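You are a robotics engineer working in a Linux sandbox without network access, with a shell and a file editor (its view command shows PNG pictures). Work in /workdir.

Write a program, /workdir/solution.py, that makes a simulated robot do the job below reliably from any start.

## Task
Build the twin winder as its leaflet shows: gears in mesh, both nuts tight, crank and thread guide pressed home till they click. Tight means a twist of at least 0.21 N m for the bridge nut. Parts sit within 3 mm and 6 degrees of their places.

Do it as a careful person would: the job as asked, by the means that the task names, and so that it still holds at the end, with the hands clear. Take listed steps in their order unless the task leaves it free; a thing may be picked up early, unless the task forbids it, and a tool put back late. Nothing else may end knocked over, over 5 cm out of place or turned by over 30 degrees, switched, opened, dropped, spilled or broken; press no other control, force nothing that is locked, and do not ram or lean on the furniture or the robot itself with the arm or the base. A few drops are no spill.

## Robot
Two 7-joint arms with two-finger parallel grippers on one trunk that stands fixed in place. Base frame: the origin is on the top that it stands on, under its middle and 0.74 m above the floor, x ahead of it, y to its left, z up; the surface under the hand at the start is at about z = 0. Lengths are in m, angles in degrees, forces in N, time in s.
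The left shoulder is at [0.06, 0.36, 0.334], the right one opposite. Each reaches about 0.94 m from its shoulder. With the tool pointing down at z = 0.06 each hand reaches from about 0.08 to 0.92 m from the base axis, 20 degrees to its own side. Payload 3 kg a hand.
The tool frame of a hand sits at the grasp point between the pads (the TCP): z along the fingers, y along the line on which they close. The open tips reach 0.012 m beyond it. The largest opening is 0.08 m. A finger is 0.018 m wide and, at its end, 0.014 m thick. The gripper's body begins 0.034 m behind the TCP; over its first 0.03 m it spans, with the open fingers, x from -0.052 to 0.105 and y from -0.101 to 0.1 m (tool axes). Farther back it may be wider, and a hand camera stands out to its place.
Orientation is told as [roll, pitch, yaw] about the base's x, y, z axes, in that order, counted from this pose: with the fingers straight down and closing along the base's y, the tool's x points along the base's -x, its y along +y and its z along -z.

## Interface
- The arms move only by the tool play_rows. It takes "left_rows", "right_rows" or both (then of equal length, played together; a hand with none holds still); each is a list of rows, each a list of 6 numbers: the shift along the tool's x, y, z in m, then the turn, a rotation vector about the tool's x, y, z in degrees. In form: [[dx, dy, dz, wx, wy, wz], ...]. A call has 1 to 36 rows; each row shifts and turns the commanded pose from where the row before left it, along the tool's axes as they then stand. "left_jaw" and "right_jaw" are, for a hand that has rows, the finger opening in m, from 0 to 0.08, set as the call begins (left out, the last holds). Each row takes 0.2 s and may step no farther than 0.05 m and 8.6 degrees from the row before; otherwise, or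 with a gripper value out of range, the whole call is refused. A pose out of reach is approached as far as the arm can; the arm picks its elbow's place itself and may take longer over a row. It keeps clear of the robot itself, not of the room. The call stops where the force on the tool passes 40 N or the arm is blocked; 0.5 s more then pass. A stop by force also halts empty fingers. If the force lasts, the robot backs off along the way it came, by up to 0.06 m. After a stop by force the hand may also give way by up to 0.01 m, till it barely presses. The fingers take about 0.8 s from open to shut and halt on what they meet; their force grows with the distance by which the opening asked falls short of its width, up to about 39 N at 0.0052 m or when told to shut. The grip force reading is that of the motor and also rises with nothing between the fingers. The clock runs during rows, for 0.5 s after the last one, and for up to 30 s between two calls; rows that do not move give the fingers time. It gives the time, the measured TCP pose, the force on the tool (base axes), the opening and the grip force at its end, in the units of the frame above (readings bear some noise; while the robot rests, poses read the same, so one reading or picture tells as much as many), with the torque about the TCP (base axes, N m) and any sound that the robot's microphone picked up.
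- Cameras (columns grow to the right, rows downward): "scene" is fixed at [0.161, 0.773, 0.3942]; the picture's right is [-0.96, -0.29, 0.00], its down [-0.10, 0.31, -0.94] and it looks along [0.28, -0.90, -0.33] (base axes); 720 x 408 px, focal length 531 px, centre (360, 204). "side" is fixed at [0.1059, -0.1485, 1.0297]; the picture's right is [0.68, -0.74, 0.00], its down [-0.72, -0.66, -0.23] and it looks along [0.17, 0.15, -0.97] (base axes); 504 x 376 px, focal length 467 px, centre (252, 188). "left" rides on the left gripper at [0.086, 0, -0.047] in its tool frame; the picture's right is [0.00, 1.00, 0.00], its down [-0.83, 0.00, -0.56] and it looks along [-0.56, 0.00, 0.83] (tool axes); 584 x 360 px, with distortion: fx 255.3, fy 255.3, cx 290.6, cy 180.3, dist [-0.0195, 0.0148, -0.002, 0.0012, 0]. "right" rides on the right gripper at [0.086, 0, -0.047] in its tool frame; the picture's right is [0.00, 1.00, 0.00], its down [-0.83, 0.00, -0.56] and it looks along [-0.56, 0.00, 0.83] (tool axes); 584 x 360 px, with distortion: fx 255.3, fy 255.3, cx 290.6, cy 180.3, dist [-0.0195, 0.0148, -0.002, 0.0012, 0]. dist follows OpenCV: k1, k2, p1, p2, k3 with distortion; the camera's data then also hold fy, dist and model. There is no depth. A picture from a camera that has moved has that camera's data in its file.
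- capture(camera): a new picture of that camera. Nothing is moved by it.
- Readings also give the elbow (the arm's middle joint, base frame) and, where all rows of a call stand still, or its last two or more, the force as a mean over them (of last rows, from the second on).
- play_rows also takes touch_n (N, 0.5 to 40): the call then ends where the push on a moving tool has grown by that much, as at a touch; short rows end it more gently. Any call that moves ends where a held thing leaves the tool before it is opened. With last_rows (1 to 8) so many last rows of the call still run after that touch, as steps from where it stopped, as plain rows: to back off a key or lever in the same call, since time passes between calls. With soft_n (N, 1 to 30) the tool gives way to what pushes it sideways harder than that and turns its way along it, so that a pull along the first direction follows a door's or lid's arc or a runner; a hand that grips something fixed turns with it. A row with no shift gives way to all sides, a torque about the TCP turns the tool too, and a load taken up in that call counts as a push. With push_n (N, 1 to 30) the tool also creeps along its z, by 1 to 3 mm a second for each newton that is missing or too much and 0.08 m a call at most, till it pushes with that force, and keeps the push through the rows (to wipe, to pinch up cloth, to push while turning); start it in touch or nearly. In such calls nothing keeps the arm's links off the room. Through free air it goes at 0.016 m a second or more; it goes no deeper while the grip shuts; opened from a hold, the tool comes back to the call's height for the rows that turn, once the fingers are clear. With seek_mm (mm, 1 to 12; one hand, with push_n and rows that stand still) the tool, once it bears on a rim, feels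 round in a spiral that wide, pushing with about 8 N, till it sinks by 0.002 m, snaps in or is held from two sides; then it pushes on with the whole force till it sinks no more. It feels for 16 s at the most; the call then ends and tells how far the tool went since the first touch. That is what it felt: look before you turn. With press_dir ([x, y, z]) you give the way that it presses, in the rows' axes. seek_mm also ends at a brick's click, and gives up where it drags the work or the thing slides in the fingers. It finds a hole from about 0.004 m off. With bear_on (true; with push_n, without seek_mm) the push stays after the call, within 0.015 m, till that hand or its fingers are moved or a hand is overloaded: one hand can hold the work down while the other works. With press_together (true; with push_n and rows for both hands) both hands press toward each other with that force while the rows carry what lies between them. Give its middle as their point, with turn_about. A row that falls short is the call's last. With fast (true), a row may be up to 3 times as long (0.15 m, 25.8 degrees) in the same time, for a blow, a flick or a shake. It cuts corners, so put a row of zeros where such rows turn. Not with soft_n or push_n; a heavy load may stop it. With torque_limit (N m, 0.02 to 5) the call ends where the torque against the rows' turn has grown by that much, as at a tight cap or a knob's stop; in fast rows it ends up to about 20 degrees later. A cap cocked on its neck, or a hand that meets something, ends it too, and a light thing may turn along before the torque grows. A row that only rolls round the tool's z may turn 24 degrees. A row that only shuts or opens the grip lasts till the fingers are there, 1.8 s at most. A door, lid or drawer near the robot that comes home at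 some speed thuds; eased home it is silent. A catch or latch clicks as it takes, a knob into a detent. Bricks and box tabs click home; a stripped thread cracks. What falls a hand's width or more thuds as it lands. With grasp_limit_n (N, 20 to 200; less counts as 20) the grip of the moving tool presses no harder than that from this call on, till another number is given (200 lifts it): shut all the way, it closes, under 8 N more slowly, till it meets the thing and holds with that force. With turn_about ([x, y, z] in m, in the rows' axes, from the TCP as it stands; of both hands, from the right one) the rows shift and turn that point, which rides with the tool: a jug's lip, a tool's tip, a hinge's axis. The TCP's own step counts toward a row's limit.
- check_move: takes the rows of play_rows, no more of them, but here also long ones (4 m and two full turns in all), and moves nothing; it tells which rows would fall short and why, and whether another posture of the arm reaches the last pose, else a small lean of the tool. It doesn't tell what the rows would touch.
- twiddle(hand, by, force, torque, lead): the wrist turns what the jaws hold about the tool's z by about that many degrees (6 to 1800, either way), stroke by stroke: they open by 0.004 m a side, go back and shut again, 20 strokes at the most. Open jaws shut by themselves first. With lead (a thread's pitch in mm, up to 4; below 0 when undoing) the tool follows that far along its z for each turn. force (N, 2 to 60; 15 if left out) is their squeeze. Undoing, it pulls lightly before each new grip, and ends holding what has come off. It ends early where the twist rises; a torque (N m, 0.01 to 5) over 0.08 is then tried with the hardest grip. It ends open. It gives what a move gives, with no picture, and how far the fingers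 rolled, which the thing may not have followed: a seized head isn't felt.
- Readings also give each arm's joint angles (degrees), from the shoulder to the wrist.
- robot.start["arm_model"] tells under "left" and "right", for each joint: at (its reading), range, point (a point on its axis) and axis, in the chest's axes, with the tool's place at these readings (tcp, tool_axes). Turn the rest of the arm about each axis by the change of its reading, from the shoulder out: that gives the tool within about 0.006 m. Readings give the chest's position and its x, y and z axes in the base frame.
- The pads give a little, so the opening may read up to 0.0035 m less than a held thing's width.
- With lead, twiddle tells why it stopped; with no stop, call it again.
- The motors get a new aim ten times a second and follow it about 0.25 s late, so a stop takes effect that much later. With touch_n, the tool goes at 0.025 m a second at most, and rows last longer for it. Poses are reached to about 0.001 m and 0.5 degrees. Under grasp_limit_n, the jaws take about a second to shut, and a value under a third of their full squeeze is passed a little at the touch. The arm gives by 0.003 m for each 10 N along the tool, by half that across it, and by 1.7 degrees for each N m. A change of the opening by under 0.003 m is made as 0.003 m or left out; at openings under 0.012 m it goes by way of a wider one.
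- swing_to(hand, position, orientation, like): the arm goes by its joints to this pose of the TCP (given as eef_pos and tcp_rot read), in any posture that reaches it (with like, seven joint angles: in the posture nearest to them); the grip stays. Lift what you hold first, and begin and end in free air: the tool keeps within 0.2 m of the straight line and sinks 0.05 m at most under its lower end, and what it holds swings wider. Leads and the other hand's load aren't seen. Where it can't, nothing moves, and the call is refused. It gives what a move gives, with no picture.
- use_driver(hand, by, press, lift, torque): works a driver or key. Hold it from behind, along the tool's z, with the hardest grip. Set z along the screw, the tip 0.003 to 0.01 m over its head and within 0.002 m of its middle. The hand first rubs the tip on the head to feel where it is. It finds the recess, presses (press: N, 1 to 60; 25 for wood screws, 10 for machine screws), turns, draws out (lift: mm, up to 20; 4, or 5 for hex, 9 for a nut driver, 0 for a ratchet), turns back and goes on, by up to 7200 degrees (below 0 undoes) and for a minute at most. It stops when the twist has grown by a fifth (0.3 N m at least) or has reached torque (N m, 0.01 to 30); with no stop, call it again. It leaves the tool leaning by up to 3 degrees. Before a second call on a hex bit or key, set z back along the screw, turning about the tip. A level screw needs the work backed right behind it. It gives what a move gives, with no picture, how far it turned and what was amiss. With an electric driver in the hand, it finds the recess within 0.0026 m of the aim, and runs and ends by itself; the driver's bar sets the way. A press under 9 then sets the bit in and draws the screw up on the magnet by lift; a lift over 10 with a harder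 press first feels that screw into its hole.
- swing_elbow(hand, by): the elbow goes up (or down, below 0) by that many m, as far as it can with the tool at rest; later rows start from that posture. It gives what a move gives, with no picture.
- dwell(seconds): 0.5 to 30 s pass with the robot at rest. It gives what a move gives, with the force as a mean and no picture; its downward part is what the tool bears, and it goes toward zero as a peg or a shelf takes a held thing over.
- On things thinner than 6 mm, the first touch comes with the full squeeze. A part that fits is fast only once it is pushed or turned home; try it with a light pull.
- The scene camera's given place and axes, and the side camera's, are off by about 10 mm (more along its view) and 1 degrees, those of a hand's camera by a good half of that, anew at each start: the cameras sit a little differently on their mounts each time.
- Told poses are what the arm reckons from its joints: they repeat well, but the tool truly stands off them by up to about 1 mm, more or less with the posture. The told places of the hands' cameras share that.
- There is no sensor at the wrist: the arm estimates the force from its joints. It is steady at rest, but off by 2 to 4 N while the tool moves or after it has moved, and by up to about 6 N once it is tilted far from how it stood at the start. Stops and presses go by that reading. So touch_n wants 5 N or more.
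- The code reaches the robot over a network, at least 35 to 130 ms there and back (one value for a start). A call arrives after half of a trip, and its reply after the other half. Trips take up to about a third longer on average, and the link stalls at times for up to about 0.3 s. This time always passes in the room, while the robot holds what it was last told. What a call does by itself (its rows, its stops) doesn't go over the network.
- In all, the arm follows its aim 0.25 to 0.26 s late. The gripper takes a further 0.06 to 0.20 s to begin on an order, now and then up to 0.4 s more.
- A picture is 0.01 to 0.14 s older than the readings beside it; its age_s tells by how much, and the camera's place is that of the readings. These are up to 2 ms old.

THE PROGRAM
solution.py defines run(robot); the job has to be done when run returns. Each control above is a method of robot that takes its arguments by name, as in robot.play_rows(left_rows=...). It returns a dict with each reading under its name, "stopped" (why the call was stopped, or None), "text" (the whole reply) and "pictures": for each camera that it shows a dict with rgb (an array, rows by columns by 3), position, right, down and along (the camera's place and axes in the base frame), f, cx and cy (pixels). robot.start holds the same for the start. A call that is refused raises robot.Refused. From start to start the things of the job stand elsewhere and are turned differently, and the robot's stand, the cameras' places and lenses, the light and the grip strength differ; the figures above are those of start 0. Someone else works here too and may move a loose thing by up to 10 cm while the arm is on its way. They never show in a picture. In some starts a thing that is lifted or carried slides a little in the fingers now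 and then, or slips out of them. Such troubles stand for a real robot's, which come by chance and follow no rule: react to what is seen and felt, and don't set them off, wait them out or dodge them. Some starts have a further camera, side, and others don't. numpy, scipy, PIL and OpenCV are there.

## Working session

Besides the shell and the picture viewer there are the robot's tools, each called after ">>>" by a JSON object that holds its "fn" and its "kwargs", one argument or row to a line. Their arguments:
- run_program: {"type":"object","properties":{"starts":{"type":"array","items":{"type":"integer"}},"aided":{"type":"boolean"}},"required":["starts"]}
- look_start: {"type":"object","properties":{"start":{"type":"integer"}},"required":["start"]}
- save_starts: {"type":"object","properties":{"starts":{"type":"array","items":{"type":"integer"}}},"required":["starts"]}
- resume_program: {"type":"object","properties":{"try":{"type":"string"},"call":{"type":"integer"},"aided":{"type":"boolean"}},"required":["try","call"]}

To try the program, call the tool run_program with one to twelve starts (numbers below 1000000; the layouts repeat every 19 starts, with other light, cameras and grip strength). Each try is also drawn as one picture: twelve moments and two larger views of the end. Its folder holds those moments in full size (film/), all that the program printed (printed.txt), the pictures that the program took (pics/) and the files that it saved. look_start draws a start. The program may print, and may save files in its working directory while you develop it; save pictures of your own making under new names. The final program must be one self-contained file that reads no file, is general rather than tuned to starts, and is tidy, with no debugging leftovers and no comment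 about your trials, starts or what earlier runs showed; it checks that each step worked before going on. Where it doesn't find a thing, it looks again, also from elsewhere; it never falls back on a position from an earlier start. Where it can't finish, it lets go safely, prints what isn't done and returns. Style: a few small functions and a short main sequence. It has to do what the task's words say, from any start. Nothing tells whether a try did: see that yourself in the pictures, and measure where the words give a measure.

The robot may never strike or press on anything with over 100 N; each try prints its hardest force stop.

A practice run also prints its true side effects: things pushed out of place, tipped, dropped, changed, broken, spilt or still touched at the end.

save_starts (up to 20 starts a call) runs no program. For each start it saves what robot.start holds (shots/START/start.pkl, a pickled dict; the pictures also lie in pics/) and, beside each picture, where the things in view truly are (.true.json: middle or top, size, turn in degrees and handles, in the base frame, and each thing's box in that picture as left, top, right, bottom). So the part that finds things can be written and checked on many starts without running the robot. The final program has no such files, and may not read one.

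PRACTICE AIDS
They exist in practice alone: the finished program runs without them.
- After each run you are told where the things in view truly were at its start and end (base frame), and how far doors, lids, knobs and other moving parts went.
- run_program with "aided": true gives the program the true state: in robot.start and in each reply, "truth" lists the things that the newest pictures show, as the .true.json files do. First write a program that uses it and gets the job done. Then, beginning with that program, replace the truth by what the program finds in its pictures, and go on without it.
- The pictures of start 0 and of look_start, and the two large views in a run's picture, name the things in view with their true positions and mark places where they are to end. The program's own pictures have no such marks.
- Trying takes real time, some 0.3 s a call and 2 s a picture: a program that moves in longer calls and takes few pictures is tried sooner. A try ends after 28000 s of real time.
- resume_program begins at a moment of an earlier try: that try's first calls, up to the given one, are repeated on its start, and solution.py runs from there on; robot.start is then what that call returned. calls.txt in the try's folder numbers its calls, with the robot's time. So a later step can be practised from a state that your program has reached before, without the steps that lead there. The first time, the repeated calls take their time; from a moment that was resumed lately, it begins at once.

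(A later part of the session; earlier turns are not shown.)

```bash
cd /workdir && ls && wc -l src/*.py && cat src/a_geom.py src/b_shape.py
```

```text
__pycache__
cache
cal004.pkl
colours.pkl
data.py
dev0.py
dv.py
ed.py
fake.py
harness.py
hs
ins
k_seat_old.py
lg
lgs
meas.py
pics
pl
runs
s_dev.py
s_test1.py
s_test2.py
s_test3.py
shots
sm
solution.py
src
src_old1
src_old2
start0
t1.py
t10.py
t11.py
t12.py
t13.py
t14.py
t15.py
t16.py
t17.py
t18.py
t19.py
t2.py
t20.py
t21.py
t22.py
t23.py
t24.py
t25.py
t26.py
t27.py
t28.py
t2b.py
t3.py
t4.py
t5.py
t6.py
t7.py
t8.py
t9.py
v
   61 src/a_geom.py
  134 src/b_shape.py
   96 src/c_kit.py
  206 src/d_see.py
  135 src/f_arm.py
   90 src/g_robot.py
  104 src/h_bench.py
  167 src/i_survey.py
  250 src/j_plan.py
  128 src/k_hold.py
  109 src/l_seat.py
   88 src/m_main.py
 1568 total
"""Builds the twin winder. Lengths are in mm, angles in degrees, poses are 4 x 4 matrices."""
import contextlib
import copy
import functools
import itertools
import operator
from dataclasses import dataclass

import cv2
import numpy as np
from scipy import ndimage
from scipy.spatial.transform import Rotation

# ---------------------------------------------------------------- poses


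def shift(x=0.0, y=0.0, z=0.0):
    pose = np.eye(4)
    pose[:3, 3] = x, y, z
    return pose


def turn(x=0.0, y=0.0, z=0.0):
    """The pose of a rotation vector."""
    pose = np.eye(4)
    pose[:3, :3] = cv2.Rodrigues(np.radians([x, y, z]))[0]
    return pose


def rotvec(pose):
    axis = (pose - pose.mT)[..., [2, 0, 1], [1, 2, 0]]
    angle = np.arctan2(norm(axis, axis=-1), np.linalg.trace(pose[..., :3, :3]) - 1)
    return unit(axis) * np.degrees(angle)[..., None]


def nudge(step):
    return shift(*step[:3]) @ turn(*step[3:])


def apply(pose, points):
    return points @ pose[..., :3, :3].mT + pose[..., None, :3, 3]


def unit(vectors):
    return vectors / (norm(vectors, axis=-1, keepdims=True) + 1e-9)


def tilt_of(pose):
    return np.degrees(np.arccos(np.clip(pose[..., 2, 2], -1, 1)))


def yaw_of(pose):
    return np.degrees(np.arctan2(pose[1, 0], pose[0, 0]))


def wrapped(angle, period=360.0):
    return (angle + period / 2) % period - period / 2


inv, norm, first = np.linalg.inv, np.linalg.norm, operator.itemgetter(0)
FLIP = turn(y=180)

# ---------------------------------------------------------------- shapes

# Each paint's log lightness, redness and yellowness against the mat, and how much these vary.
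PAINTS = {"black": (-1.0, 0, -0.09, 0.27, 0.06, 0.08), "brass": (-0.5, 0.17, 0.6, 0.4, 0.08, 0.2),
          "grey": (-0.15, -0.01, -0.11, 0.33, 0.045, 0.05), "green": (-0.8, -0.42, 0.01, 0.35, 0.14, 0.09),
          "orange": (-0.5, 0.47, 0.5, 0.4, 0.11, 0.19), "red": (-0.85, 0.68, 0.23, 0.35, 0.19, 0.08),
          "wood": (-0.2, 0.12, 0.24, 0.25, 0.06, 0.06), "mat": (-0.03, 0.005, 0.01, 0.2, 0.035, 0.045),
          "shade": (-0.6, 0.05, 0.05, 0.35, 0.05, 0.06), "table": (-0.68, 0.2, 0.11, 0.25, 0.07, 0.08),
          "grain": (-0.65, 0.3, 0.26, 0.2, 0.06, 0.07), "blue": (-0.4, -0.3, -0.45, 0.3, 0.1, 0.12),
          "cloth": (-0.4, -0.1, 0.12, 0.35, 0.05, 0.08)}
PART_PAINTS = 7


@dataclass
class Solid:
    """An upright box, or the cylinder inside it, with the outlines that its top and foot show."""
    low: tuple
    high: tuple
    radius: float
    paint: str
    outlines: list
    holes: tuple = ()
    smooth: bool = False


def ring(x, y, radius, count=24):
    angles = np.arange(count) * 2 * np.pi / count
    return np.c_[x + radius * np.cos(angles), y + radius * np.sin(angles)]


def rod(radius, foot, top, paint="grey", x=0, y=0, bore=0):
    return Solid((x - radius, y - radius, foot), (x + radius, y + radius, top), radius, paint,
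                 [ring(x, y, radius, 12 if radius < 5 else 24)], ((x, y, bore),) if bore else (), True)


def box(half_x, half_y, foot, top, paint="grey", x=0, y=0, holes=()):
    corners = np.array([[-1, -1], [1, -1], [1, 1], [-1, 1]]) * [half_x, half_y] + [x, y]
    return Solid((*corners[0], foot), (*corners[2], top), 1e4, paint, [corners], holes)


def wheel(teeth, foot, top, paint):
    """A spur wheel of module 2 with a tooth on its x axis."""
    tooth = np.array([teeth - 2.6 - 1.9j, teeth + 1.4 - 0.5j, teeth + 1.4 + 0.5j, teeth - 2.6 + 1.9j])
    outline = np.outer(np.exp(2j * np.pi * np.arange(teeth) / teeth), tooth).ravel()
    return Solid((-teeth, -teeth, foot), (teeth, teeth, top), teeth - 0.5, paint,
                 [np.c_[outline.real, outline.imag]])


def edge_samples(outline, spacing):
    """Points along a closed outline, with their outward normals."""
    samples = []
    for start, end in zip(outline, np.roll(outline, -1, axis=0)):
        count = max(1, round(norm(end - start) / spacing))
        along = unit(end - start)
        samples += [(*(start + (end - start) * (i + 0.5) / count), along[1], -along[0]) for i in range(count)]
    return samples


class Shape:
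    """A union of solids, the most striking one first.

    It looks the same after a turn by `period` about its axis (0: after any), and upside down if `reversible`.
    After a turn by one of `near_misses` it looks nearly the same.
    """

    def __init__(self, *solids, spacing=3.0, period=0, reversible=False, near_misses=(), toothless=None):
        self.period, self.reversible, self.near_misses = period, reversible, near_misses
        self.toothless = toothless or self
        self.low = np.array([s.low for s in solids], float)
        self.high = np.array([s.high for s in solids], float)
        self.radius = np.array([s.radius for s in solids], float)
        self.paints = np.array([list(PAINTS).index(s.paint) for s in solids])
        self.centre = (self.low + self.high) / 2
        self.middle = (self.low.min(0) + self.high.max(0)) / 2
        self.half = self.high.max(0) - self.middle
        self.size = norm(self.half)
        rims, flanks, skin = [], [], []
        for index, solid in enumerate(solids):
            foot, top = solid.low[2], solid.high[2]
            levels = np.linspace(foot, top, 2 * max(1, round((top - foot) / spacing * 1.5)) + 1)[1::2]
            around = edge_samples(solid.outlines[0], spacing)
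            bores = [s for hole in solid.holes for s in edge_samples(ring(*hole, 16)[::-1], 9)]
            for z, up in ((foot, -1), (top, 1)):
                rims += [(x, y, z, nx, ny, 0, 0, 0, up) for x, y, nx, ny in around + bores]
                skin += [(x - 2 * nx, y - 2 * ny, z, 0, 0, up, index) for x, y, nx, ny in around[1::2]]
            skin += [(x, y, z, nx, ny, 0, index) for x, y, nx, ny in around[1::2] for z in levels[::2]]
            if solid.smooth:
                flanks += [(*self.centre[index, :2], z, side * solid.radius) for z in levels for side in (-1, 1)]
        self.rims, self.flanks, self.skin = np.array(rims), np.reshape(flanks, (-1, 4)), np.array(skin)
        self.rims = self.rims[self.distance(self.rims[:, :3]) > -1.9]
        self.points = np.float32(np.insert(np.r_[self.rims[:, :3], self.skin[:, :3], self.centre].T, 3, 1, 0))

    def distance(self, points):
        return self.distances(points).min(-1)

    def distances(self, points):
        x, y, z = (abs(points[..., i, None] - self.centre[:, i]) for i in range(3))
        half_x, half_y, half_z = (self.high - self.centre).T
        side, cap = np.maximum(np.maximum(x - half_x, y - half_y), np.sqrt(x * x + y * y) - self.radius), z - half_z
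        return np.where((side > 0) & (cap > 0), np.sqrt(side * side + cap * cap), np.maximum(side, cap))

    def hides(self, points, eye, skin=0.25):
        """Which points the eye cannot see for this shape."""
        rays = (eye - points + 1e-7)[:, None]
        ends = (self.low + skin - points[:, None]) / rays, (self.high - skin - points[:, None]) / rays
        offset, flat = points[:, None, :2] - self.centre[:, :2], rays[..., :2]
        square = (flat ** 2).sum(-1)
        nearest = -(offset * flat).sum(-1) / square
        half = np.sqrt(np.maximum(nearest ** 2 - ((offset ** 2).sum(-1) - (self.radius - skin) ** 2) / square, 0))
        enter = np.maximum(np.minimum(*ends).max(-1), np.maximum(nearest - half, 0))
        leave = np.minimum(np.maximum(*ends).min(-1), np.minimum(nearest + half, 1))
        return (leave > enter).any(1)

    def contour(self, eye):
        """The edge points that the eye sees, and their tangents."""
        points, side, cap = np.split(self.rims, 3, axis=1)
        faces = np.any([((eye - points) * normal).sum(1) > 0 for normal in (side, cap)], 0)
        points, tangents = points[faces], np.cross(cap, side)[faces]
        towards = (eye - self.flanks[:, :3]) * [1, 1, 0]
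        radius = self.flanks[:, 3:]
        lean = np.clip(radius / (norm(towards, axis=1, keepdims=True) + 1e-6), -1, 1)
        out = unit(towards) * lean + np.cross([0, 0, 1], unit(towards)) * np.sqrt(1 - lean ** 2)
        points = np.r_[points, self.flanks[:, :3] + out * radius]
        tangents = np.r_[tangents, np.tile([0, 0, 1], (len(out), 1))]
        seen = ~self.hides(points, eye)
        return points[seen], tangents[seen]

    def surface(self, eye, up):
        """The surface points that face both the eye and the light from above, and their paints."""
        normals = self.skin[:, 3:6]
        skin = self.skin[((unit(eye - self.skin[:, :3]) * normals).sum(1) > 0.3) & (normals @ up > 0.3)]
        skin = skin[~self.hides(skin[:, :3], eye)]
        return skin[:, :3], self.paints[skin[:, 6].astype(int)]
```

```bash
cd /workdir && cat src/c_kit.py src/f_arm.py
```

```text
# ---------------------------------------------------------------- the kit, in the frame of its base plate

COLOURS = ("red", "green")
MAT_TOP, PLATE_TOP, PARTS_TOP = 9.0, 25.0, 100.0
GEAR_ROW, REEL_ROW, RACK_XS, RACK_Y = -22, 38, (-105, -25, 40, 100), 245
GEAR_YS, POST_YS, REEL_YS, GUIDE_Y = (-50, -20, 10, 52), (100, -100), (10, -50), 75

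PLATE = Shape(box(60, 120, PLATE_TOP - 0.6, PLATE_TOP,
                  holes=[*((GEAR_ROW, y, 8.5) for y in GEAR_YS), (REEL_ROW, GUIDE_Y, 5.3)]),
              *(rod(4, PLATE_TOP, PLATE_TOP + 51, x=GEAR_ROW, y=y) for y in POST_YS),
              *(rod(2.9, PLATE_TOP, PLATE_TOP + 41, x=REEL_ROW, y=y) for y in REEL_YS), spacing=4)
MAT = Shape(box(155, 360, 0, MAT_TOP, x=4), spacing=40)
HOLDERS = Shape(box(120, 16, MAT_TOP, 25, x=-2, y=RACK_Y), box(16, 16, MAT_TOP, 25, x=50, y=-255),
                box(60, 120, MAT_TOP, PLATE_TOP - 1),
                *(box(26, 4.5, MAT_TOP, 19, x=125, y=y) for y in (-70, 70)),
                *(box(66, 11, MAT_TOP, 17, y=y) for y in (-101, 101)), box(11, 126, MAT_TOP, 17), spacing=8)
TABLE = Shape(box(1000, 1000, -100, 0), spacing=2000)
# The arms keep out of what lies past the table's ends and over its far right corner.
BEYOND, CORNER = Shape(box(1000, 200, 0, 1000), spacing=2000), Shape(box(200, 300, 0, 260, x=580, y=-630), spacing=60)
LEAFLET, LEAFLET_POSE = Shape(box(60, 207, 0, 305, x=60), spacing=20), shift(172) @ turn(y=30)
CLOTH = Shape(box(140, 130, 0, 80, x=20, y=550), spacing=100)


def gear(teeth, paint, shoulder, top):
    axle = [rod(7.5, 22, 36, paint), rod(4, 0.3, shoulder), *[rod(2.8, shoulder, top - 0.5)] * (top > shoulder + 1)]
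    return Shape(wheel(teeth, 14, 22, paint), *axle, period=360 / teeth, near_misses=(-90 / teeth, 90 / teeth, 180 / teeth),
                 toothless=Shape(rod(teeth, 14, 22, paint), *axle))


def reel(paint):
    return Shape(rod(14.9, 4, 44, paint), rod(15.5, 0, 4, "wood", bore=3.6), rod(15.5, 44, 48, "wood", bore=3.6),
                 reversible=True)


SHAPES = {
    "bush": Shape(rod(7.8, 0.2, 17.8, "brass", bore=4.4), reversible=True),
    "big gear": gear(30, "grey", 70, 80),
    "spindle gear": gear(12, "black", 49, 65),
    "idler gear": gear(18, "orange", 49.5, 50),
    "spacer": Shape(rod(9, 0, 32, bore=4.4), reversible=True),
    "bar": Shape(box(16, 114, 0, 8, holes=[*((0, y, 5) for y in GEAR_YS), *((0, y, 4.5) for y in POST_YS)]),
                 period=360, near_misses=(180,)),
    "nut": Shape(rod(14.7, 5, 14, "brass", bore=4), rod(8, 0, 5, "brass", bore=4)),
    "guide": Shape(rod(9, 42.5, 53), rod(9, 34.5, 39), rod(4.9, 0, 42.5)),
    "red reel": reel("red"),
    "green reel": reel("green"),
    "red bobbin": Shape(rod(12.5, 0, 13, "red", bore=3.3), reversible=True),
    "green bobbin": Shape(rod(12.5, 0, 13, "green", bore=3.3), reversible=True),
    "crank": Shape(rod(7.3, 8, 27, "red", x=30), rod(5.5, 4, 8, "red", x=30), rod(10, 0, 11, bore=3),
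                   box(14.5, 6.8, 0, 4, x=21), period=360),
}
# The leaflet's order, with the place of each part's foot.
STEPS = [*(("bush", shift(GEAR_ROW, y, 15)) for y in GEAR_YS),
         *((f"{kind} gear", shift(GEAR_ROW, y, 19)) for kind, y in zip(("spindle", "idler", "spindle", "big"), GEAR_YS)),
         *(("spacer", shift(GEAR_ROW, y, PLATE_TOP)) for y in POST_YS),
         ("bar", shift(GEAR_ROW, 0, 57)),
         *(("nut", shift(GEAR_ROW, y, 65)) for y in POST_YS),
         ("guide", shift(REEL_ROW, GUIDE_Y, 16)),
         *((f"{colour} reel", shift(REEL_ROW, y, PLATE_TOP)) for colour, y in zip(COLOURS, REEL_YS)),
         *((f"{colour} bobbin", shift(GEAR_ROW, y, 68)) for colour, y in zip(COLOURS, REEL_YS)),
         ("crank", shift(GEAR_ROW, GEAR_YS[-1], 90) @ turn(z=-90))]


@dataclass
class Fit:
    """How a part goes home: the height over its seat at which it meets its mate, and the push (N) and twist that
    work it down. For a part that may sit tight also the force (N) to press it with, the height of the face to
    press on and the gap that the fingertips leave for a pin there."""
    entry: float
    push: float
    twist: float
    press: float = 0.0
    face: float = 0.0
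    gap: float = 13.0
    clicks: bool = False


FITS = {"bush": Fit(10, 20, 10, 28, 18, gap=0), "big gear": Fit(14, 8, 2), "spindle gear": Fit(14, 8, 4),
        "idler gear": Fit(14, 8, 3), "spacer": Fit(51, 16, 6, 20, 32), "bar": Fit(42, 14, 0.4),
        "nut": Fit(11, 0, 0, 8, 14), "guide": Fit(9, 8, 5, 31, 53, gap=0, clicks=True),
        "crank": Fit(9, 8, 3, 31, 11, gap=0, clicks=True),
        **{f"{colour} reel": Fit(41, 14, 6, 14, 48) for colour in COLOURS},
        **{f"{colour} bobbin": Fit(16, 14, 6, 20, 13) for colour in COLOURS}}


class Part:
    """A piece of the kit. Its pose is None while it is carried or lost."""

    def __init__(self, kind, place=None):
        self.kind, self.place, self.shape, self.fit = kind, place, SHAPES[kind], FITS[kind]
        self.pose = self.last_seen = self.in_hand = None
        self.fitted, self.tried = False, []

    def lose(self, near):
        self.pose, self.last_seen = None, near

# ---------------------------------------------------------------- the robot's body

SIDES = ("left", "right")
CAMERA_AT, CAMERA_ALONG = np.array([86.0, 0, -47]), np.array([-0.562, 0, 0.827])
PALM = Shape(box(23, 102, -57, -34), box(31, 104, -122, -56), box(12, 19, -74, -39, x=-41),
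             box(5, 15, -82, -42.5, x=95), box(12, 15, -80, -48, x=95), box(19.5, 15, -74, -57, x=95),
             box(30, 7, -102, -62, x=55), rod(47, -290, -100), box(45, 45, -165, -110, x=-22, y=22), spacing=14)
# The trunk and an arm's foot, with the margins that the robot keeps from them.
TRUNK = Shape(rod(52, 0, 80), box(102, 32, 76, 108, x=-25), rod(36, 80, 800), box(70, 20, 100, 800, x=-70), spacing=20)
FOOT = Shape(rod(102, 0, 162), box(80, 102, 0, 120, x=-80), rod(85, 162, 260), spacing=20)


@functools.cache
def fingers(opening):
    return Shape(*(box(half_x, (outer - inner) / 2, foot, top, y=side * (opening + inner + outer) / 2)
                   for side in (-1, 1) for half_x, inner, outer, foot, top in
                   ((9, 0, 14.5, -6.5, 12), (10, 8, 20, -15, -6.5), (10.5, 12, 27, -36, -15))), spacing=5)


def hand_at(tool, opening):
    return [(PALM, tool), (fingers(round(opening)), tool)]


def clearance(moving, standing, limit=12.0):
    """The least gap between (shape, poses) pairs and (shape, pose) pairs, for each of the poses."""
    least = np.full(len(moving[0][1]), limit)
    for shape, poses in moving:
        inverses = inv(poses)
        for other, pose in standing:
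            small, large, ways = (shape, other, inv(pose) @ poses) if shape.size < other.size else (other, shape, inverses @ pose)
            near = np.flatnonzero((least > -3) & (large.distance(apply(ways, small.middle[None]))[:, 0] < small.size + limit))
            if len(near):
                points = (np.float32(ways[near, :3]).reshape(-1, 4) @ small.points).reshape(len(near), 3, -1)
                x, y, z = (abs(points[:, i] - float(large.middle[i])) < float(large.half[i]) + limit for i in range(3))
                index, at = np.nonzero(x & y & z)
                np.minimum.at(least, near[index], large.distance(points[index, :, at]))
    return least


class Chain:
    """One arm's kinematics, with balls for its links. Joint angles come in batches."""

    def __init__(self, model, chest):
        self.at, self.range = np.array(model["at"]), np.array(model["range"])
        self.points = apply(chest, np.multiply(model["point"], 1000))
        self.axes = unit(np.array(model["axis"]) @ chest[:3, :3].T)
        self.cross = np.cross(self.axes[:, None], -np.eye(3))
        self.tool = shift(*np.multiply(model["tcp"], 1000))
        self.tool[:3, :3] = Rotation.from_matrix(np.transpose(model["tool_axes"])).as_matrix()
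        self.tool = chest @ self.tool
        shoulder, _, upper, elbow, wrist = self.points[:5]
        forearm = self.axes[4] * ((elbow - wrist) @ self.axes[4])
        outward = self.axes[5] * np.sign(np.cross(self.tool[:3, 3] - wrist, self.tool[:3, 2]) @ self.axes[5])
        balls = [*((0, shoulder + k * self.axes[1], 68) for k in (-70, 0, 70)), (0, shoulder - [0, 0, 100], 75),
                 *((2, shoulder + k * (upper - shoulder), 68) for k in (0.35, 0.6, 0.85)),
                 *((2, elbow + k * self.axes[3], 62) for k in (-55, 55)),
                 *((4, wrist + k * forearm, 60) for k in (0.85, 0.65)),
                 *((4, wrist + k * forearm + out * outward, 50) for k, out in ((0.45, 35), (0.22, 75), (0, 80), (0, 0))),
                 *((6, self.tool[:3, 3] - back * self.tool[:3, 2], 52) for back in (245, 170))]
        self.links, self.centres, self.radii = map(np.array, zip(*balls))
        self.foot = shift(*shoulder[:2])

    def motions(self, joints):
        """How each link has moved from where the model shows it."""
        angles = np.radians(joints - self.at)[..., None, None]
        moves = np.zeros((*joints.shape, 4, 4))
        moves[..., :3, :3] = np.eye(3) + np.sin(angles) * self.cross + (1 - np.cos(angles)) * (self.cross @ self.cross)
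        moves[..., :3, 3] = self.points - (moves[..., :3, :3] @ self.points[..., None])[..., 0]
        moves[..., 3, 3] = 1
        for i in range(1, 7):
            moves[:, i] = moves[:, i - 1] @ moves[:, i]
        return moves

    def balls(self, joints):
        return apply(self.motions(joints)[:, self.links], self.centres[:, None])[:, :, 0]

    def margin(self, joints):
        return np.minimum(joints - self.range[:, 0], self.range[:, 1] - joints)

    def solve(self, targets, joints, rounds, relax=0.0):
        """Joint angles for the tool poses and whether they reach. `relax` eases them away from their ends."""
        for i in range(rounds):
            moves = self.motions(joints)
            tool = moves[:, 6] @ self.tool
            miss = np.c_[(targets - tool)[:, :3, 3] / 300, np.radians(rotvec(targets[:, :3, :3] @ tool[:, :3, :3].mT))]
            axes = (moves[..., :3, :3] @ self.axes[..., None])[..., 0]
            levers = tool[:, None, :3, 3] - apply(moves, self.points[:, None])[:, :, 0]
            slopes = np.concatenate([np.cross(axes, levers) / 300, axes], -1)
            ease = np.exp((self.range[:, 0] - joints) / 12) - np.exp((joints - self.range[:, 1]) / 12)
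            free = np.clip(self.margin(joints) / 25, 0.02, 1)[..., None] ** 2
            ease = (ease - joints * [0, 0, 0.002, 0, 0, 0, 0])[..., None] * relax * (i < rounds - 5)
            jacobian = np.swapaxes(slopes, 1, 2)
            push = np.linalg.solve(jacobian @ (free * slopes) + 0.0003 * np.eye(6), miss[..., None] - jacobian @ ease)
            step = np.degrees((ease + free * slopes @ push)[..., 0])
            joints = np.clip(joints + step / np.maximum(1, abs(step).max(1, keepdims=True) / 30),
                             self.range[:, 0] + 2, self.range[:, 1] - 2)
        return joints, norm(miss, axis=1) < 0.004

    def seeds(self, targets):
        """A spread of postures that face the targets, as starting points for solve."""
        postures = np.array([[0, 10, 0, 130, 0, 40, 0], [0, 20, 0, 110, 70, 50, 0], [0, 20, 0, 110, -70, 50, 0],
                             *([0, lean, a, 155, b, 55, 0] for a in (-70, 70) for lean, b in ((45, -1.2 * a), (-45, 1.2 * a)))], float)
        joints = np.tile(postures, (len(targets), 1))
        targets = np.repeat(targets, len(postures), 0)

        def bearing(poses):
            return np.degrees(np.arctan2(*(poses[:, 1::-1, 3] - self.points[0, 1::-1]).T))

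        joints[:, 0] = wrapped((bearing(targets) - bearing(self.motions(joints)[:, 6] @ self.tool)) * self.axes[0, 2])
        rest = inv(self.motions(joints)[:, 6] @ self.tool) @ targets
        roll = np.degrees(np.arctan2(rest[:, 1, 0] - rest[:, 0, 1], rest[:, 0, 0] + rest[:, 1, 1]))
        middle = self.range[6].mean()
        joints[:, 6] = middle + wrapped(roll * (self.axes[6] @ self.tool[:3, 2]) - middle)
        return np.clip(joints, *self.range.T).reshape(-1, len(postures), 7)

    def tools(self, joints):
        return self.motions(joints)[:, 6] @ self.tool

    def own_room(self, joints, furniture):
        """The least gap: of the links to the furniture, of wrist and hand to the upper arm, of the elbow to the middle."""
        balls = self.balls(joints)
        gaps = [shape.distance(apply(inv(pose), balls[:, 7:])) - self.radii[7:] for shape, pose in furniture]
        gaps.append((norm(balls[:, 11:, None] - balls[:, None, :6], axis=-1) - self.radii[:6]).min(2) - self.radii[11:])
        gaps.append(PALM.distance(apply(inv(self.tools(joints)), balls[:, :6])) - self.radii[:6])
        gaps.append(balls[:, 7:9, 1] * np.sign(self.foot[1, 3]) - 55)
        return np.hstack(gaps).min(1)

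    def shared_room(self, joints, other, other_joints):
        """The least gap between this arm and the other one, but for that between the two hands."""
        mine, theirs = self.balls(joints), other.balls(other_joints)
        gaps = [(norm(mine[:, :, None] - theirs[:, None], axis=-1) - self.radii).min(2),
                PALM.distance(apply(inv(self.tools(joints)), theirs)),
                PALM.distance(apply(inv(other.tools(other_joints)), mine))]
        return (np.min(gaps, 0) - self.radii).min(1) - 14
```

```bash
cd /workdir && cat src/g_robot.py src/h_bench.py
```

```text
# ---------------------------------------------------------------- driving one arm

REST = np.array([0, -8, 0, 143, 0, 50, 0])


class Setback(Exception):
    """A step did not work out as planned."""


class Arm:
    """An arm's readings and moves. `aim` is the pose last commanded, `load` the part in its fingers."""

    def __init__(self, robot, side):
        self.robot, self.side = robot, side
        self.mount_error, self.told_error, self.heard = np.eye(4), np.eye(4), ""
        self.palette = self.load = self.grasp = self.other = None
        self.knocks = 0
        chest = shift(*np.multiply(robot.start["chest position"], 1000))
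        chest[:3, :3] = Rotation.from_matrix(np.transpose(robot.start["chest axes"])).as_matrix()
        self.chain = Chain(robot.start["arm_model"][side], chest)
        self.outward = np.sign(self.chain.foot[1, 3])
        self.read(robot.start)

    def read(self, reply, aim=None):
        """Takes in a call's readings, and tells whether the call ran to its end."""
        self.reply, self.joints = reply, np.array(reply[f"{self.side}_joint angles"])
        self.gap = reply[f"{self.side}_finger_gap"] * 1000
        self.tool = shift(*np.multiply(reply[f"{self.side}_eef_pos"], 1000))
        self.tool[:3, :3] = Rotation.from_euler("xyz", reply[f"{self.side}_tcp_rot"], degrees=True).as_matrix()
        self.tool = self.told_error @ self.tool @ FLIP
        self.heard += str(reply.get("heard", ""))
        ended = not reply["stopped"] and "out of reach" not in reply["text"]
        self.aim = aim if ended and aim is not None else self.tool
        return ended

    def lag(self):
        """What to add to an aim to make up for how far the tool falls short of it."""
        return self.aim @ inv(self.tool)

    def parked(self):
        return self.tool[1, 3] * self.outward > 480 and abs(self.joints - REST)[1:].max() < 10

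    def rest(self, work=np.eye(4)):
        """A posture out of the other arm's way. Where that works near this shoulder, it faces right away."""
        x, y = (self.chain.foot - work)[:2, 3]
        if np.hypot(x, y) > 280 and self.parked():
            return self.joints
        bearing = 70 if np.hypot(x, y) > 280 else np.clip(np.degrees(np.arctan2(y * self.outward, x)) % 360, 70, 158)
        return np.r_[bearing * self.outward * round(self.chain.axes[0, 2]), REST[1:]]

    def move(self, *targets, step=11.0, jaw=None, wait=0, **options):
        """Goes straight from pose to pose, by at most `step` a row, then waits so many rows. Tells whether it arrived."""
        rows = []
        for start, end in itertools.pairwise([self.aim, *targets]):
            way = inv(start) @ end
            count = int(max(norm(way[:3, 3]) / step, norm(rotvec(way)) / min(8, 2 * step))) + 1
            spin = rotvec(way) / count
            rows += [[*(turn(*-i * spin)[:3, :3] @ way[:3, 3] / count / 1000), *spin] for i in range(count)]
        rows = np.r_[rows, np.zeros((wait, 6))].tolist()
        if jaw is not None:
            options[f"{self.side}_jaw"] = float(np.clip(jaw, 0, 80)) / 1000
        if "push_n" in options:
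            options["press_dir"] = (-self.aim[2, :3]).tolist()
        for at in range(0, len(rows), 36):
            reply = self.robot.play_rows(**{f"{self.side}_rows": rows[at:at + 36]}, **options)
            if not self.read(reply, None if "push_n" in options else targets[-1]):
                return False
        return True

    def swing(self, joints, or_by_rows):
        """Goes to the posture by the joints, or else by rows along the same way. Tells whether it arrived."""
        tools = self.chain.tools(np.linspace(self.joints, joints, 13))
        angles = Rotation.from_matrix((tools[-1] @ FLIP)[:3, :3]).as_euler("xyz", degrees=True)
        try:
            self.read(self.robot.swing_to(hand=self.side, position=(tools[-1, :3, 3] / 1000).tolist(),
                                          orientation=angles.tolist(), like=joints.tolist()), self.told_error @ tools[-1])
        except self.robot.Refused:
            if not or_by_rows:
                return False
            self.move(*self.told_error @ tools[1:]); log("  by rows", joints.round(), self.joints)
        if any(word in str(self.reply["stopped"]) for word in ("force", "blocked")):
            self.knocks += 1
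            raise Setback(f"the {self.side} arm met something on its way")
        return norm((self.tool - tools[-1])[:3] * [50, 50, 50, 1]) < 8

    def view(self):
        view = View(self.robot.capture(camera=self.side)["pictures"][self.side], self)
        view.screens.append((fingers(round(self.gap)), self.tool))
        return view

# ---------------------------------------------------------------- the bench: what stands where, and how to get about


class Bench:
    """Both arms and all that is known about the things in front of them."""

    def __init__(self, robot):
        self.robot, self.arms = robot, [Arm(robot, side) for side in SIDES]
        self.arms[0].other, self.arms[1].other = self.arms[::-1]
        self.plate, self.parts = None, [Part(*step) for step in STEPS]

    def clicked(self):
        return any(sound in arm.heard for sound in ("click", "snap") for arm in self.arms)

    def furniture(self):
        room = [(TABLE, np.eye(4)), (BEYOND, shift(y=1100)), (BEYOND, shift(y=-1100)), *self.tall_things()]
        return room if self.plate is None else [*room, (CLOTH, self.plate), (CORNER, self.plate)]

    def tall_things(self):
        body = [(TRUNK, np.eye(4)), *((FOOT, arm.chain.foot) for arm in self.arms)]
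        return body if self.plate is None else [*body, (LEAFLET, self.plate @ LEAFLET_POSE)]

    def things(self, *but):
        kit = [] if self.plate is None else [(shape, self.plate) for shape in (MAT, HOLDERS, PLATE)]
        return kit + [(part.shape, part.pose) for part in self.parts if part.pose is not None and part not in but]

    def around(self, point, radius, *but):
        """What stands on the table or the mat within that radius of the point."""
        return [(shape, pose) for shape, pose in self.things(*but)[1:] + self.tall_things()
                if shape.distance(apply(inv(pose), point[None]))[0] < radius]

    def ground(self, points):
        """The height of the table, the mat or a holder under each point."""
        x, y, _ = np.moveaxis(apply(inv(self.plate), points), -1, 0)
        return np.max([high[2] * ((x > low[0]) & (x < high[0]) & (y > low[1]) & (y < high[1]))
                       for shape in (MAT, HOLDERS) for low, high in zip(shape.low, shape.high)], 0)

    def room(self, arm, joints, other_joints):
        return np.minimum(arm.chain.own_room(joints, self.furniture()),
                          arm.chain.shared_room(joints, arm.other.chain, np.atleast_2d(other_joints)))

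    def postures(self, arm, paths, other_joints):
        """For each path of tool poses: how awkward it is at best, and the posture at its start."""
        seeds = arm.chain.seeds(paths[:, -1])
        chosen, costs = [seeds.reshape(-1, 7)], []
        for poses in np.repeat(paths, seeds.shape[1], 0).swapaxes(0, 1)[::-1]:
            joints, reached = arm.chain.solve(poses, chosen[-1], *((9, 0) if costs else (22, 0.15)))
            room = self.room(arm, joints, other_joints)
            strain = (10 / arm.chain.margin(joints).min(1)) ** 2 + (10 / np.maximum(room, 1)) ** 2
            costs.append(np.where(reached & (room > 2), strain + abs(joints[:, [2, 4]]).sum(1) / 100, np.inf))
            chosen.append(joints)
        costs = np.max(costs, 0).reshape(seeds.shape[:2])
        best = np.arange(len(paths)), costs.argmin(1)
        return costs[best], chosen[-1].reshape(seeds.shape)[best]

    def is_free(self, arm, start, end):
        """Whether the arm and its load keep clear of everything between two postures."""
        joints = np.linspace(start, end, 24)[1:-1]
        tools = arm.chain.tools(joints)
        moving = hand_at(tools, arm.gap) + ([(arm.load.shape, tools @ arm.load.in_hand)] if arm.load else [])
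        standing = self.furniture() + self.things(arm.load) + hand_at(arm.other.tool, arm.other.gap)
        return self.room(arm, joints, arm.other.joints).min() > 0 and clearance(moving, standing).min() > 5

    def travel(self, arm, joints):
        """Swings to the posture, by way of another one if need be."""
        if abs(joints - arm.joints).max() < 1:
            return
        halfway = (arm.joints + joints) / 2
        raised = [np.array([q[0] + q[2], lean, 0, 115 - lean, 0, 65, halfway[6]])
                  for lean in (12, -14, 25) for q in (halfway, joints, arm.joints, 0 * joints)]
        routes = (route for route in [[joints], *([via, joints] for via in raised)]
                  if all(self.is_free(arm, *leg) for leg in zip([arm.joints, *route], route)))
        for or_by_rows, route in zip((False, False, True, True), routes):
            if all(arm.swing(posture, or_by_rows) for posture in route):
                return
        raise Setback(f"the {arm.side} arm found no way")

    def go_best(self, arm, paths, costs=0.0):
        """Travels to the start of the best of the paths and tells which it is."""
        strain, joints = self.postures(arm, paths, arm.other.joints)
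        best = np.argmin(strain + costs)
        if not np.isfinite((strain + costs)[best]):
            raise Setback(f"out of the {arm.side} arm's reach")
        self.travel(arm, joints[best])
        return best

    def park(self, arm):
        self.travel(arm, arm.rest())

    def view(self, arm):
        view = arm.view()
        view.screens += self.tall_things() + hand_at(arm.other.tool, arm.other.gap)
        return view

    def look(self, arm, point, distance, bearing, slant=34):
        """A view of the point, as nearly as can be towards that bearing and at that slant from straight down."""
        offsets = np.array(list(itertools.product(range(-180, 180, 20), (0, -15, 15), (0, 40, 100))))
        tools = np.array([shift(*point) @ turn(z=bearing + yaw) @ turn(y=34 - slant + pitch) @ FLIP
                          @ shift(*-CAMERA_AT - (distance + more) * CAMERA_ALONG) for yaw, pitch, more in offsets])
        standing = [*self.furniture(), (TABLE, shift(z=PARTS_TOP)), *hand_at(arm.other.tool, arm.other.gap)]
        free = clearance(hand_at(tools, arm.gap), standing, 20) >= 20
        self.go_best(arm, tools[free, None], norm(offsets[free] / [40, 20, 60], axis=1))
        return self.view(arm)
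```

```bash
cd /workdir && cat src/j_plan.py
```

```text
# ---------------------------------------------------------------- choosing how to hold a part and where to take it

HOVER, STANDOFF = 175, 38
# How far the pads may lie above a hold, beside it and askew: in a firm grip, and in one just fit to shift a part.
FIRM = ((0, 0, 0), (2.7, 0, 0), (5, 0, 0), (6.5, 0, 0))
SCANT = tuple(itertools.product((1, 5, 8.5, 11.5), (0, -5, 5, -10, 10), (0, -7, 7)))
# Frames whose y axes are the ways in which the fingers may close on a part.
ROUND = [turn(z=spin) for spin in range(0, 360, 15)]
ENDS = [turn(x=90), turn(x=-90)]
ALONG_X = [turn(z=90), turn(z=-90)]
# Where a part can be held: the pads' middle, the width there and the ways to close. The first is best to seat it.
HOLDS = {"bush": [(0, 0, 18, 16, ROUND), (0, 0, 0, 16, ROUND), (0, 0, 9, 18, ENDS)],
         "big gear": [(0, 0, 49, 8, ROUND), (0, 0, 62, 8, ROUND), (0, 0, 20, 61, ROUND), (0, 0, 3, 8, ROUND)],
         "spindle gear": [(0, 0, 36, 15, ROUND), (0, 0, 48, 8, ROUND), (0, 0, 15, 26, ROUND), (0, 0, 3, 8, ROUND)],
         "idler gear": [(0, 0, 36, 15, ROUND), (0, 0, 49, 8, ROUND), (0, 0, 19, 38, ROUND), (0, 0, 3, 8, ROUND)],
         "spacer": [(0, 0, 27, 18, ROUND), (0, 0, 5, 18, ROUND), (0, 0, 16, 32, ENDS)],
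         "bar": [(0, y, 7, 32, [turn(y=roll) @ way for roll in (0, -13, 13, -17, 17, -22, 22) for way in ALONG_X])
                 for y in (-20, 20, -10, 10, -30, 30, 0)],
         "nut": [(0, 0, 13, 29.4, ROUND), (0, 0, 5, 29.4, ROUND), (0, 0, 7, 14, ENDS)],
         "guide": [(0, 0, 47, 18, ROUND), (0, 0, 53, 18, ROUND), (0, 0, 21, 10, ROUND), (0, 0, 1, 10, ROUND),
                   (0, 0, 26.5, 53, ENDS)],
         "crank": [(0, 0, 10.5, 20, ROUND), (13.7, 0, 11, 47.3, ALONG_X), (30, 0, 21, 14.6, ROUND),
                   (31, 0, 13.5, 27, ENDS), (0, 0, 5.5, 11, ENDS)],
         **{f"{colour} reel": [(0, 0, 38, 31, ROUND), (0, 0, 10, 31, ROUND), (0, 0, 24, 48, ENDS)] for colour in COLOURS},
         **{f"{colour} bobbin": [(0, 0, 11, 25, ROUND), (0, 0, 2, 25, ROUND), (0, 0, 6.5, 13, ENDS)] for colour in COLOURS}}


@dataclass(eq=False)
class Grasp:
    """The tool's pose in the part's frame, the width held, the opening to come in with and the hold's rank."""
    tool: np.ndarray
    width: float
    opening: float = 0.0
    cost: float = 0.0
    rank: int = 0

    def alike(self, part):
        """A key shared by the grasps that differ only by a turn of a round part."""
        return (self.width, *self.tool[2].round(1)) if part.shape.period < 90 else self


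def hovering(tools):
    tools = tools.copy()
    tools[..., 2, 3] = np.maximum(tools[..., 2, 3], HOVER)
    return tools


def spun(pose, period=15.0):
    """The pose, turned all the way round the vertical through it."""
    pivot = shift(*pose[:3, 3])
    return np.array([pivot @ turn(z=spin) for spin in np.arange(0, 359, period)]) @ inv(pivot) @ pose


def slant_cost(tools):
    return ((180 - tilt_of(tools)) / 35) ** 2 + (3 * tools[..., 2, 1]) ** 2


def tightness(bench, tools, opening, *but):
    """How awkward it is for the hand to be at each of the poses, for lack of room."""
    room, raised = clearance(hand_at(np.r_[tools, shift(z=5) @ tools], opening),
                             bench.things(*but) + bench.furniture(), 6.0).reshape(2, -1)
    return np.where(np.minimum(room, raised) > 0.8, (6 - raised) ** 2 / 10, np.inf)


def strain(bench, arm, tools, standoff=0):
    """How awkward it is for the arm to come down to each of the poses, and its postures above them."""
    paths = np.stack([hovering(tools @ shift(z=-standoff)), tools], 1)
    return bench.postures(arm, paths, arm.other.rest(tools[0]))


def bite(shape, grips, width):
    """The area over which the shape meets the pad that has less of it."""
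    pads = [flat_grid(4)[:, [0, 2, 1]] * 2 + [0, side * (width / 2 - 2), 3] for side in (1, -1)]
    return 4 * np.min([(shape.distance(apply(grips, pad)) < 0).sum(1) for pad in pads], 0)


def grips_on(part, pose, hold, count=500, offsets=FIRM):
    """The best ways to take that hold of the part from above while it has this pose, and their costs."""
    (*point, width, ways), up = hold, pose[2, :3]
    ways = turn(z=np.degrees(np.arctan2(up[1], up[0])) * (ways is ROUND)) @ ways
    turns = np.vstack([ways @ turn(y=lean) @ FLIP @ shift(z=-3) for lean in np.arange(-180, 180, 7.5)])
    turns = turns[(tilt_of(pose @ turns) > 125) & (slant_cost(pose @ turns) < 3.5)]
    grips = np.vstack([shift(*point + rise * up) @ turns @ shift(aside) @ turn(x=skew) for rise, aside, skew in offsets])
    area = bite(part.shape, grips, width)
    off = np.repeat(norm(offsets, axis=1), len(turns))
    costs = np.minimum((off / 5.5) ** 4, off / 2) + (35 / (area + 1)) ** 2 + slant_cost(pose @ grips)
    costs[(area < 24) | (clearance(hand_at(grips, width + 5), [(part.shape, np.eye(4))], 1.0) < 0.5)] = np.inf
    order = np.argsort(costs)[:min(np.isfinite(costs).sum(), count)]
    return grips[order], costs[order]


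def grasps_of(bench, part, count, offsets=FIRM):
    """Those of the best so many grasps of each hold for which there is room round the part."""
    for rank, hold in enumerate(HOLDS[part.kind]):
        grips, costs = grips_on(part, part.pose, hold, count, offsets)
        for at in range(0, len(grips), 100):
            some, width = slice(at, at + 100), hold[3]
            poses = part.pose @ np.r_[grips[some], grips[some] @ shift(z=-STANDOFF)]
            wide, narrow = (tightness(bench, poses, width + spare, part).reshape(2, -1).max(0) + costs[some] + 7 / spare
                            for spare in (14, 7))
            yield from (Grasp(grip, width, width + (14 if a < b else 7), min(a, b), rank)
                        for grip, a, b in zip(grips[some], wide, narrow) if b < np.inf)


class Landing:
    """Setting a part down in one of some poses, which differ by level shifts and turns only."""

    def __init__(self, bench, part, poses, costs=0.0, on_seat=False):
        self.bench, self.part, self.poses, self.costs, self.on_seat = bench, part, poses, costs, on_seat
        self.known = {}

    def rough_cost(self, grasp):
        slant = slant_cost(self.poses[0] @ grasp.tool)
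        return 4 * slant + 1.5 * min(grasp.rank, 2) ** 2 if self.on_seat else slant + 14

    def cost(self, arm, grasp):
        key = arm, grasp.alike(self.part) if self.on_seat else grasp
            self.known[key] = self.plan(arm, grasp)[0]

    def plan(self, arm, grasp):
        """The cost of the best pose for the part so held, that pose and the arm's posture above it."""
        tools = self.poses @ grasp.tool
        costs = self.costs + tightness(self.bench, shift(z=1) @ tools, grasp.width + 7, self.part)
        room = clearance([(self.part.shape, shift(z=4) @ self.poses)], [] if self.on_seat else self.bench.things(self.part))
        free = np.flatnonzero((costs < np.inf) & (room > 2))
        if not len(free):
            return np.inf, None, None
        strains, joints = strain(self.bench, arm, tools[free])
        best = np.argmin(costs[free] + strains)
        return costs[free[best]] + strains[best], self.poses[free[best]], joints[best]


class Handover:
    """Passing a part to the other hand, which takes it from the top for a landing."""

    def __init__(self, landing):
        self.landing, self.part, self.known = landing, landing.part, {}
        hold = HOLDS[self.part.kind][0]
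        self.grips, costs = grips_on(self.part, landing.poses[0], hold)
        self.takes = [Grasp(grip, hold[3], hold[3] + 10, cost) for grip, cost in zip(self.grips, costs)]
        self.costs = costs + [landing.rough_cost(take) for take in self.takes]

    def rough_cost(self, grasp):
        """The giving hand has to leave the top free."""
        top = inv(grasp.tool) @ self.grips[0]
        return 2 + 20 * max(0, top[2, 2] - 0.2) + 0.3 * max(0, 22 - norm(top[:3, 3]))

    def cost(self, arm, grasp):
        key = arm, grasp.alike(self.part)
            self.known[key] = min([cost for cost, _ in self.choices(arm, grasp, 2)], default=np.inf)

    def choices(self, arm, grasp, count):
        """The best grasps for the other hand, after their costs."""
        path = np.vstack([self.grips @ shift(z=-back) for back in (0, 25)])
        giver = hand_at(grasp.tool, grasp.width + 7) + hand_at(grasp.tool @ shift(z=-20), grasp.width + 7)
        room = clearance(hand_at(path, self.takes[0].opening), giver, 9.0).reshape(2, -1).min(0)
        room = np.minimum(room, clearance(hand_at(self.grips, self.takes[0].width)[1:], giver, 9.0))
        costs = np.where(room > 3, self.costs + (9 - room) ** 2 / 20, np.inf)
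        return [(costs[i] + self.landing.cost(arm.other, self.takes[i]), self.takes[i])
                for i in np.argsort(costs)[:count] if costs[i] < np.inf]

    def plan(self, arm, grasp):
        """The cost of the best meeting, the other hand's grasp, and both arms' postures before it closes in."""
        meetings = [(cost + effort, take, *postures) for cost, take in self.choices(arm, grasp, 8)
                    for effort, *postures in [plan_meeting(self.landing.bench, arm, grasp.tool, take.tool)]]
        return min(meetings, key=first, default=(np.inf, None, None, None))


def plan_meeting(bench, arm, giving, taking):
    """How awkward it is for the hands to meet over the plate, each from its own side, and the arms' postures."""
    across = unit(taking[:3, 2] - giving[:3, 2]) * arm.outward
    between = shift(*giving[:3, 3])
    between[:3, :3] = Rotation.align_vectors([across], [[0, 1, 0]])[0].as_matrix()
    poses = np.array([shift(bench.plate[0, 3], 0, 215) @ turn(z=yaw) @ turn(y=roll) @ inv(between)
                      for yaw in (0, -25, 25) for roll in range(0, 360, 20)])
    standing = [*bench.furniture(), (TABLE, shift(z=PARTS_TOP))]
    poses = poses[clearance(hand_at(poses @ giving, 60) + hand_at(poses @ taking, 60), standing, 20.0) >= 20]
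    if not len(poses):
        return np.inf, None, None
    paths = poses[:, None] @ taking @ [shift(z=-2 * STANDOFF), np.eye(4)]
    (mine, joints), (theirs, other_joints) = (bench.postures(hand, path, hand.other.rest())
                                              for hand, path in ((arm, poses[:, None] @ giving), (arm.other, paths)))
    closest, _ = arm.other.chain.solve(paths[:, 1], other_joints, 6)
    costs = np.where(arm.chain.shared_room(joints, arm.other.chain, closest) > 3, mine + theirs, np.inf)
    return costs.min(), joints[costs.argmin()], other_joints[costs.argmin()]


def seat_landings(bench, part, seat):
    """The part on its seat, in all the ways that look the same."""
    ends = [np.eye(4)] + part.shape.reversible * [shift(*part.shape.middle) @ FLIP @ shift(*-part.shape.middle)]
    return [Landing(bench, part, spun(seat, part.shape.period or 15) @ end, on_seat=True) for end in ends]


def mat_landings(bench, part, pose):
    """The part, resting as in this pose, on the roomiest spot of the mat on either side of the plate."""
    resting = shift(*-middle_of(part.shape, pose)[:2], MAT_TOP - apply(pose, part.shape.rims[:, :3])[:, 2].min()) @ pose
    for side in (1, -1):
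        spots = apply(bench.plate, np.array([(x, side * y, 22) for x in range(-110, 100, 15) for y in range(0, 320, 15)]))
        room = np.min([shape.distance(apply(inv(at), spots)) for shape, at in bench.things(part)[1:]], 0)
        spot = spots[np.argmax(np.minimum(room, 70) - abs(spots[:, 1]) / 50 - abs(spots[:, 0] - 330) / 8)]
        poses = spun(shift(*spot[:2])) @ resting
        yield Landing(bench, part, poses, 8.0 * (norm((poses - pose)[:, :3, 2:] * [100, 1], axis=(1, 2)) < 70))


def repetition(part, arm, grasp):
    """The cost of taking hold much as in a try that came to nothing."""
    ways = [inv(tool) @ part.pose @ grasp.tool for hand, tool in part.tried if hand is arm]
    return sum(max(0, 4 - norm(rotvec(way)) / 15) for way in ways if norm(way[:3, 3]) < 20)


def best_pick(bench, part, goals, count, offsets=FIRM):
    """The cost, arm, grasp and first posture of the best way to bring the part to one of the goals, and that goal."""
    options = sorted(((grasp.cost + goal.rough_cost(grasp), grasp, goal)
                      for grasp in grasps_of(bench, part, count, offsets) for goal in goals), key=first)
    best, efforts = (45,), {}
    while options and options[0][0] + 1 < best[0]:
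        batch, options = options[:40], options[40:]
        if new := [grasp for _, grasp, _ in batch if grasp not in efforts]:
            tools = part.pose @ np.array([grasp.tool for grasp in new])
            efforts.update(zip(new, zip(*(zip(*strain(bench, arm, tools, STANDOFF)) for arm in bench.arms))))
        plans = [(cost + effort + 0.5 * arm.parked() + repetition(part, arm, grasp), arm, grasp, joints, goal)
                 for cost, grasp, goal in batch for arm, (effort, joints) in zip(bench.arms, efforts[grasp])]
        for cost, arm, grasp, joints, goal in sorted(plans, key=first):
            if cost + 0.3 < best[0] and len(goal.known) < count / 10:
                best = min(best, (cost + goal.cost(arm, grasp), arm, grasp, joints, goal), key=first)
    return best


def plan_pick(bench, part, seat):
    """The next move: of the part to its seat or to a handier place, or else of a neighbour out of its way."""
    wanted, landings = part, seat_landings(bench, part, seat)
    goals = [*landings, *map(Handover, landings), *mat_landings(bench, part, part.pose)]
    cost, *plan = best_pick(bench, part, goals, 400)
    if cost > 8:
        cost, *plan = best_pick(bench, part, goals, 1500)
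    loose = [(norm((other.pose - part.pose)[:3, 3]), other) for other in bench.parts if not other.fitted and other.pose is not None]
    for distance, other in sorted(loose, key=first):
        if not plan and distance < 100:
            goals = [*mat_landings(bench, other, other.pose)]
            part, (cost, *plan) = other, best_pick(bench, other, goals, *((1000, FIRM) if distance else (10000, SCANT)))
    if not plan:
        wanted.lose(wanted.pose)
        raise Setback(f"the {wanted.kind} is out of reach")
    best=(cost,*plan); log("plan", part.kind, part.pose[:3,3].round(), int(tilt_of(part.pose)), 'air' if isinstance(best[4], Handover) else 'seat' if best[4].on_seat else 'mat', 0, round(best[0], 1), best[1].side, 'slant', int(180-tilt_of(part.pose@best[2].tool)), int(180-tilt_of(getattr(best[4],'landing',best[4]).poses[0]@best[2].tool)), 'at', best[2].tool[:3,3].round(), int(best[2].opening), best[3].astype(int))
    return part, *plan
```

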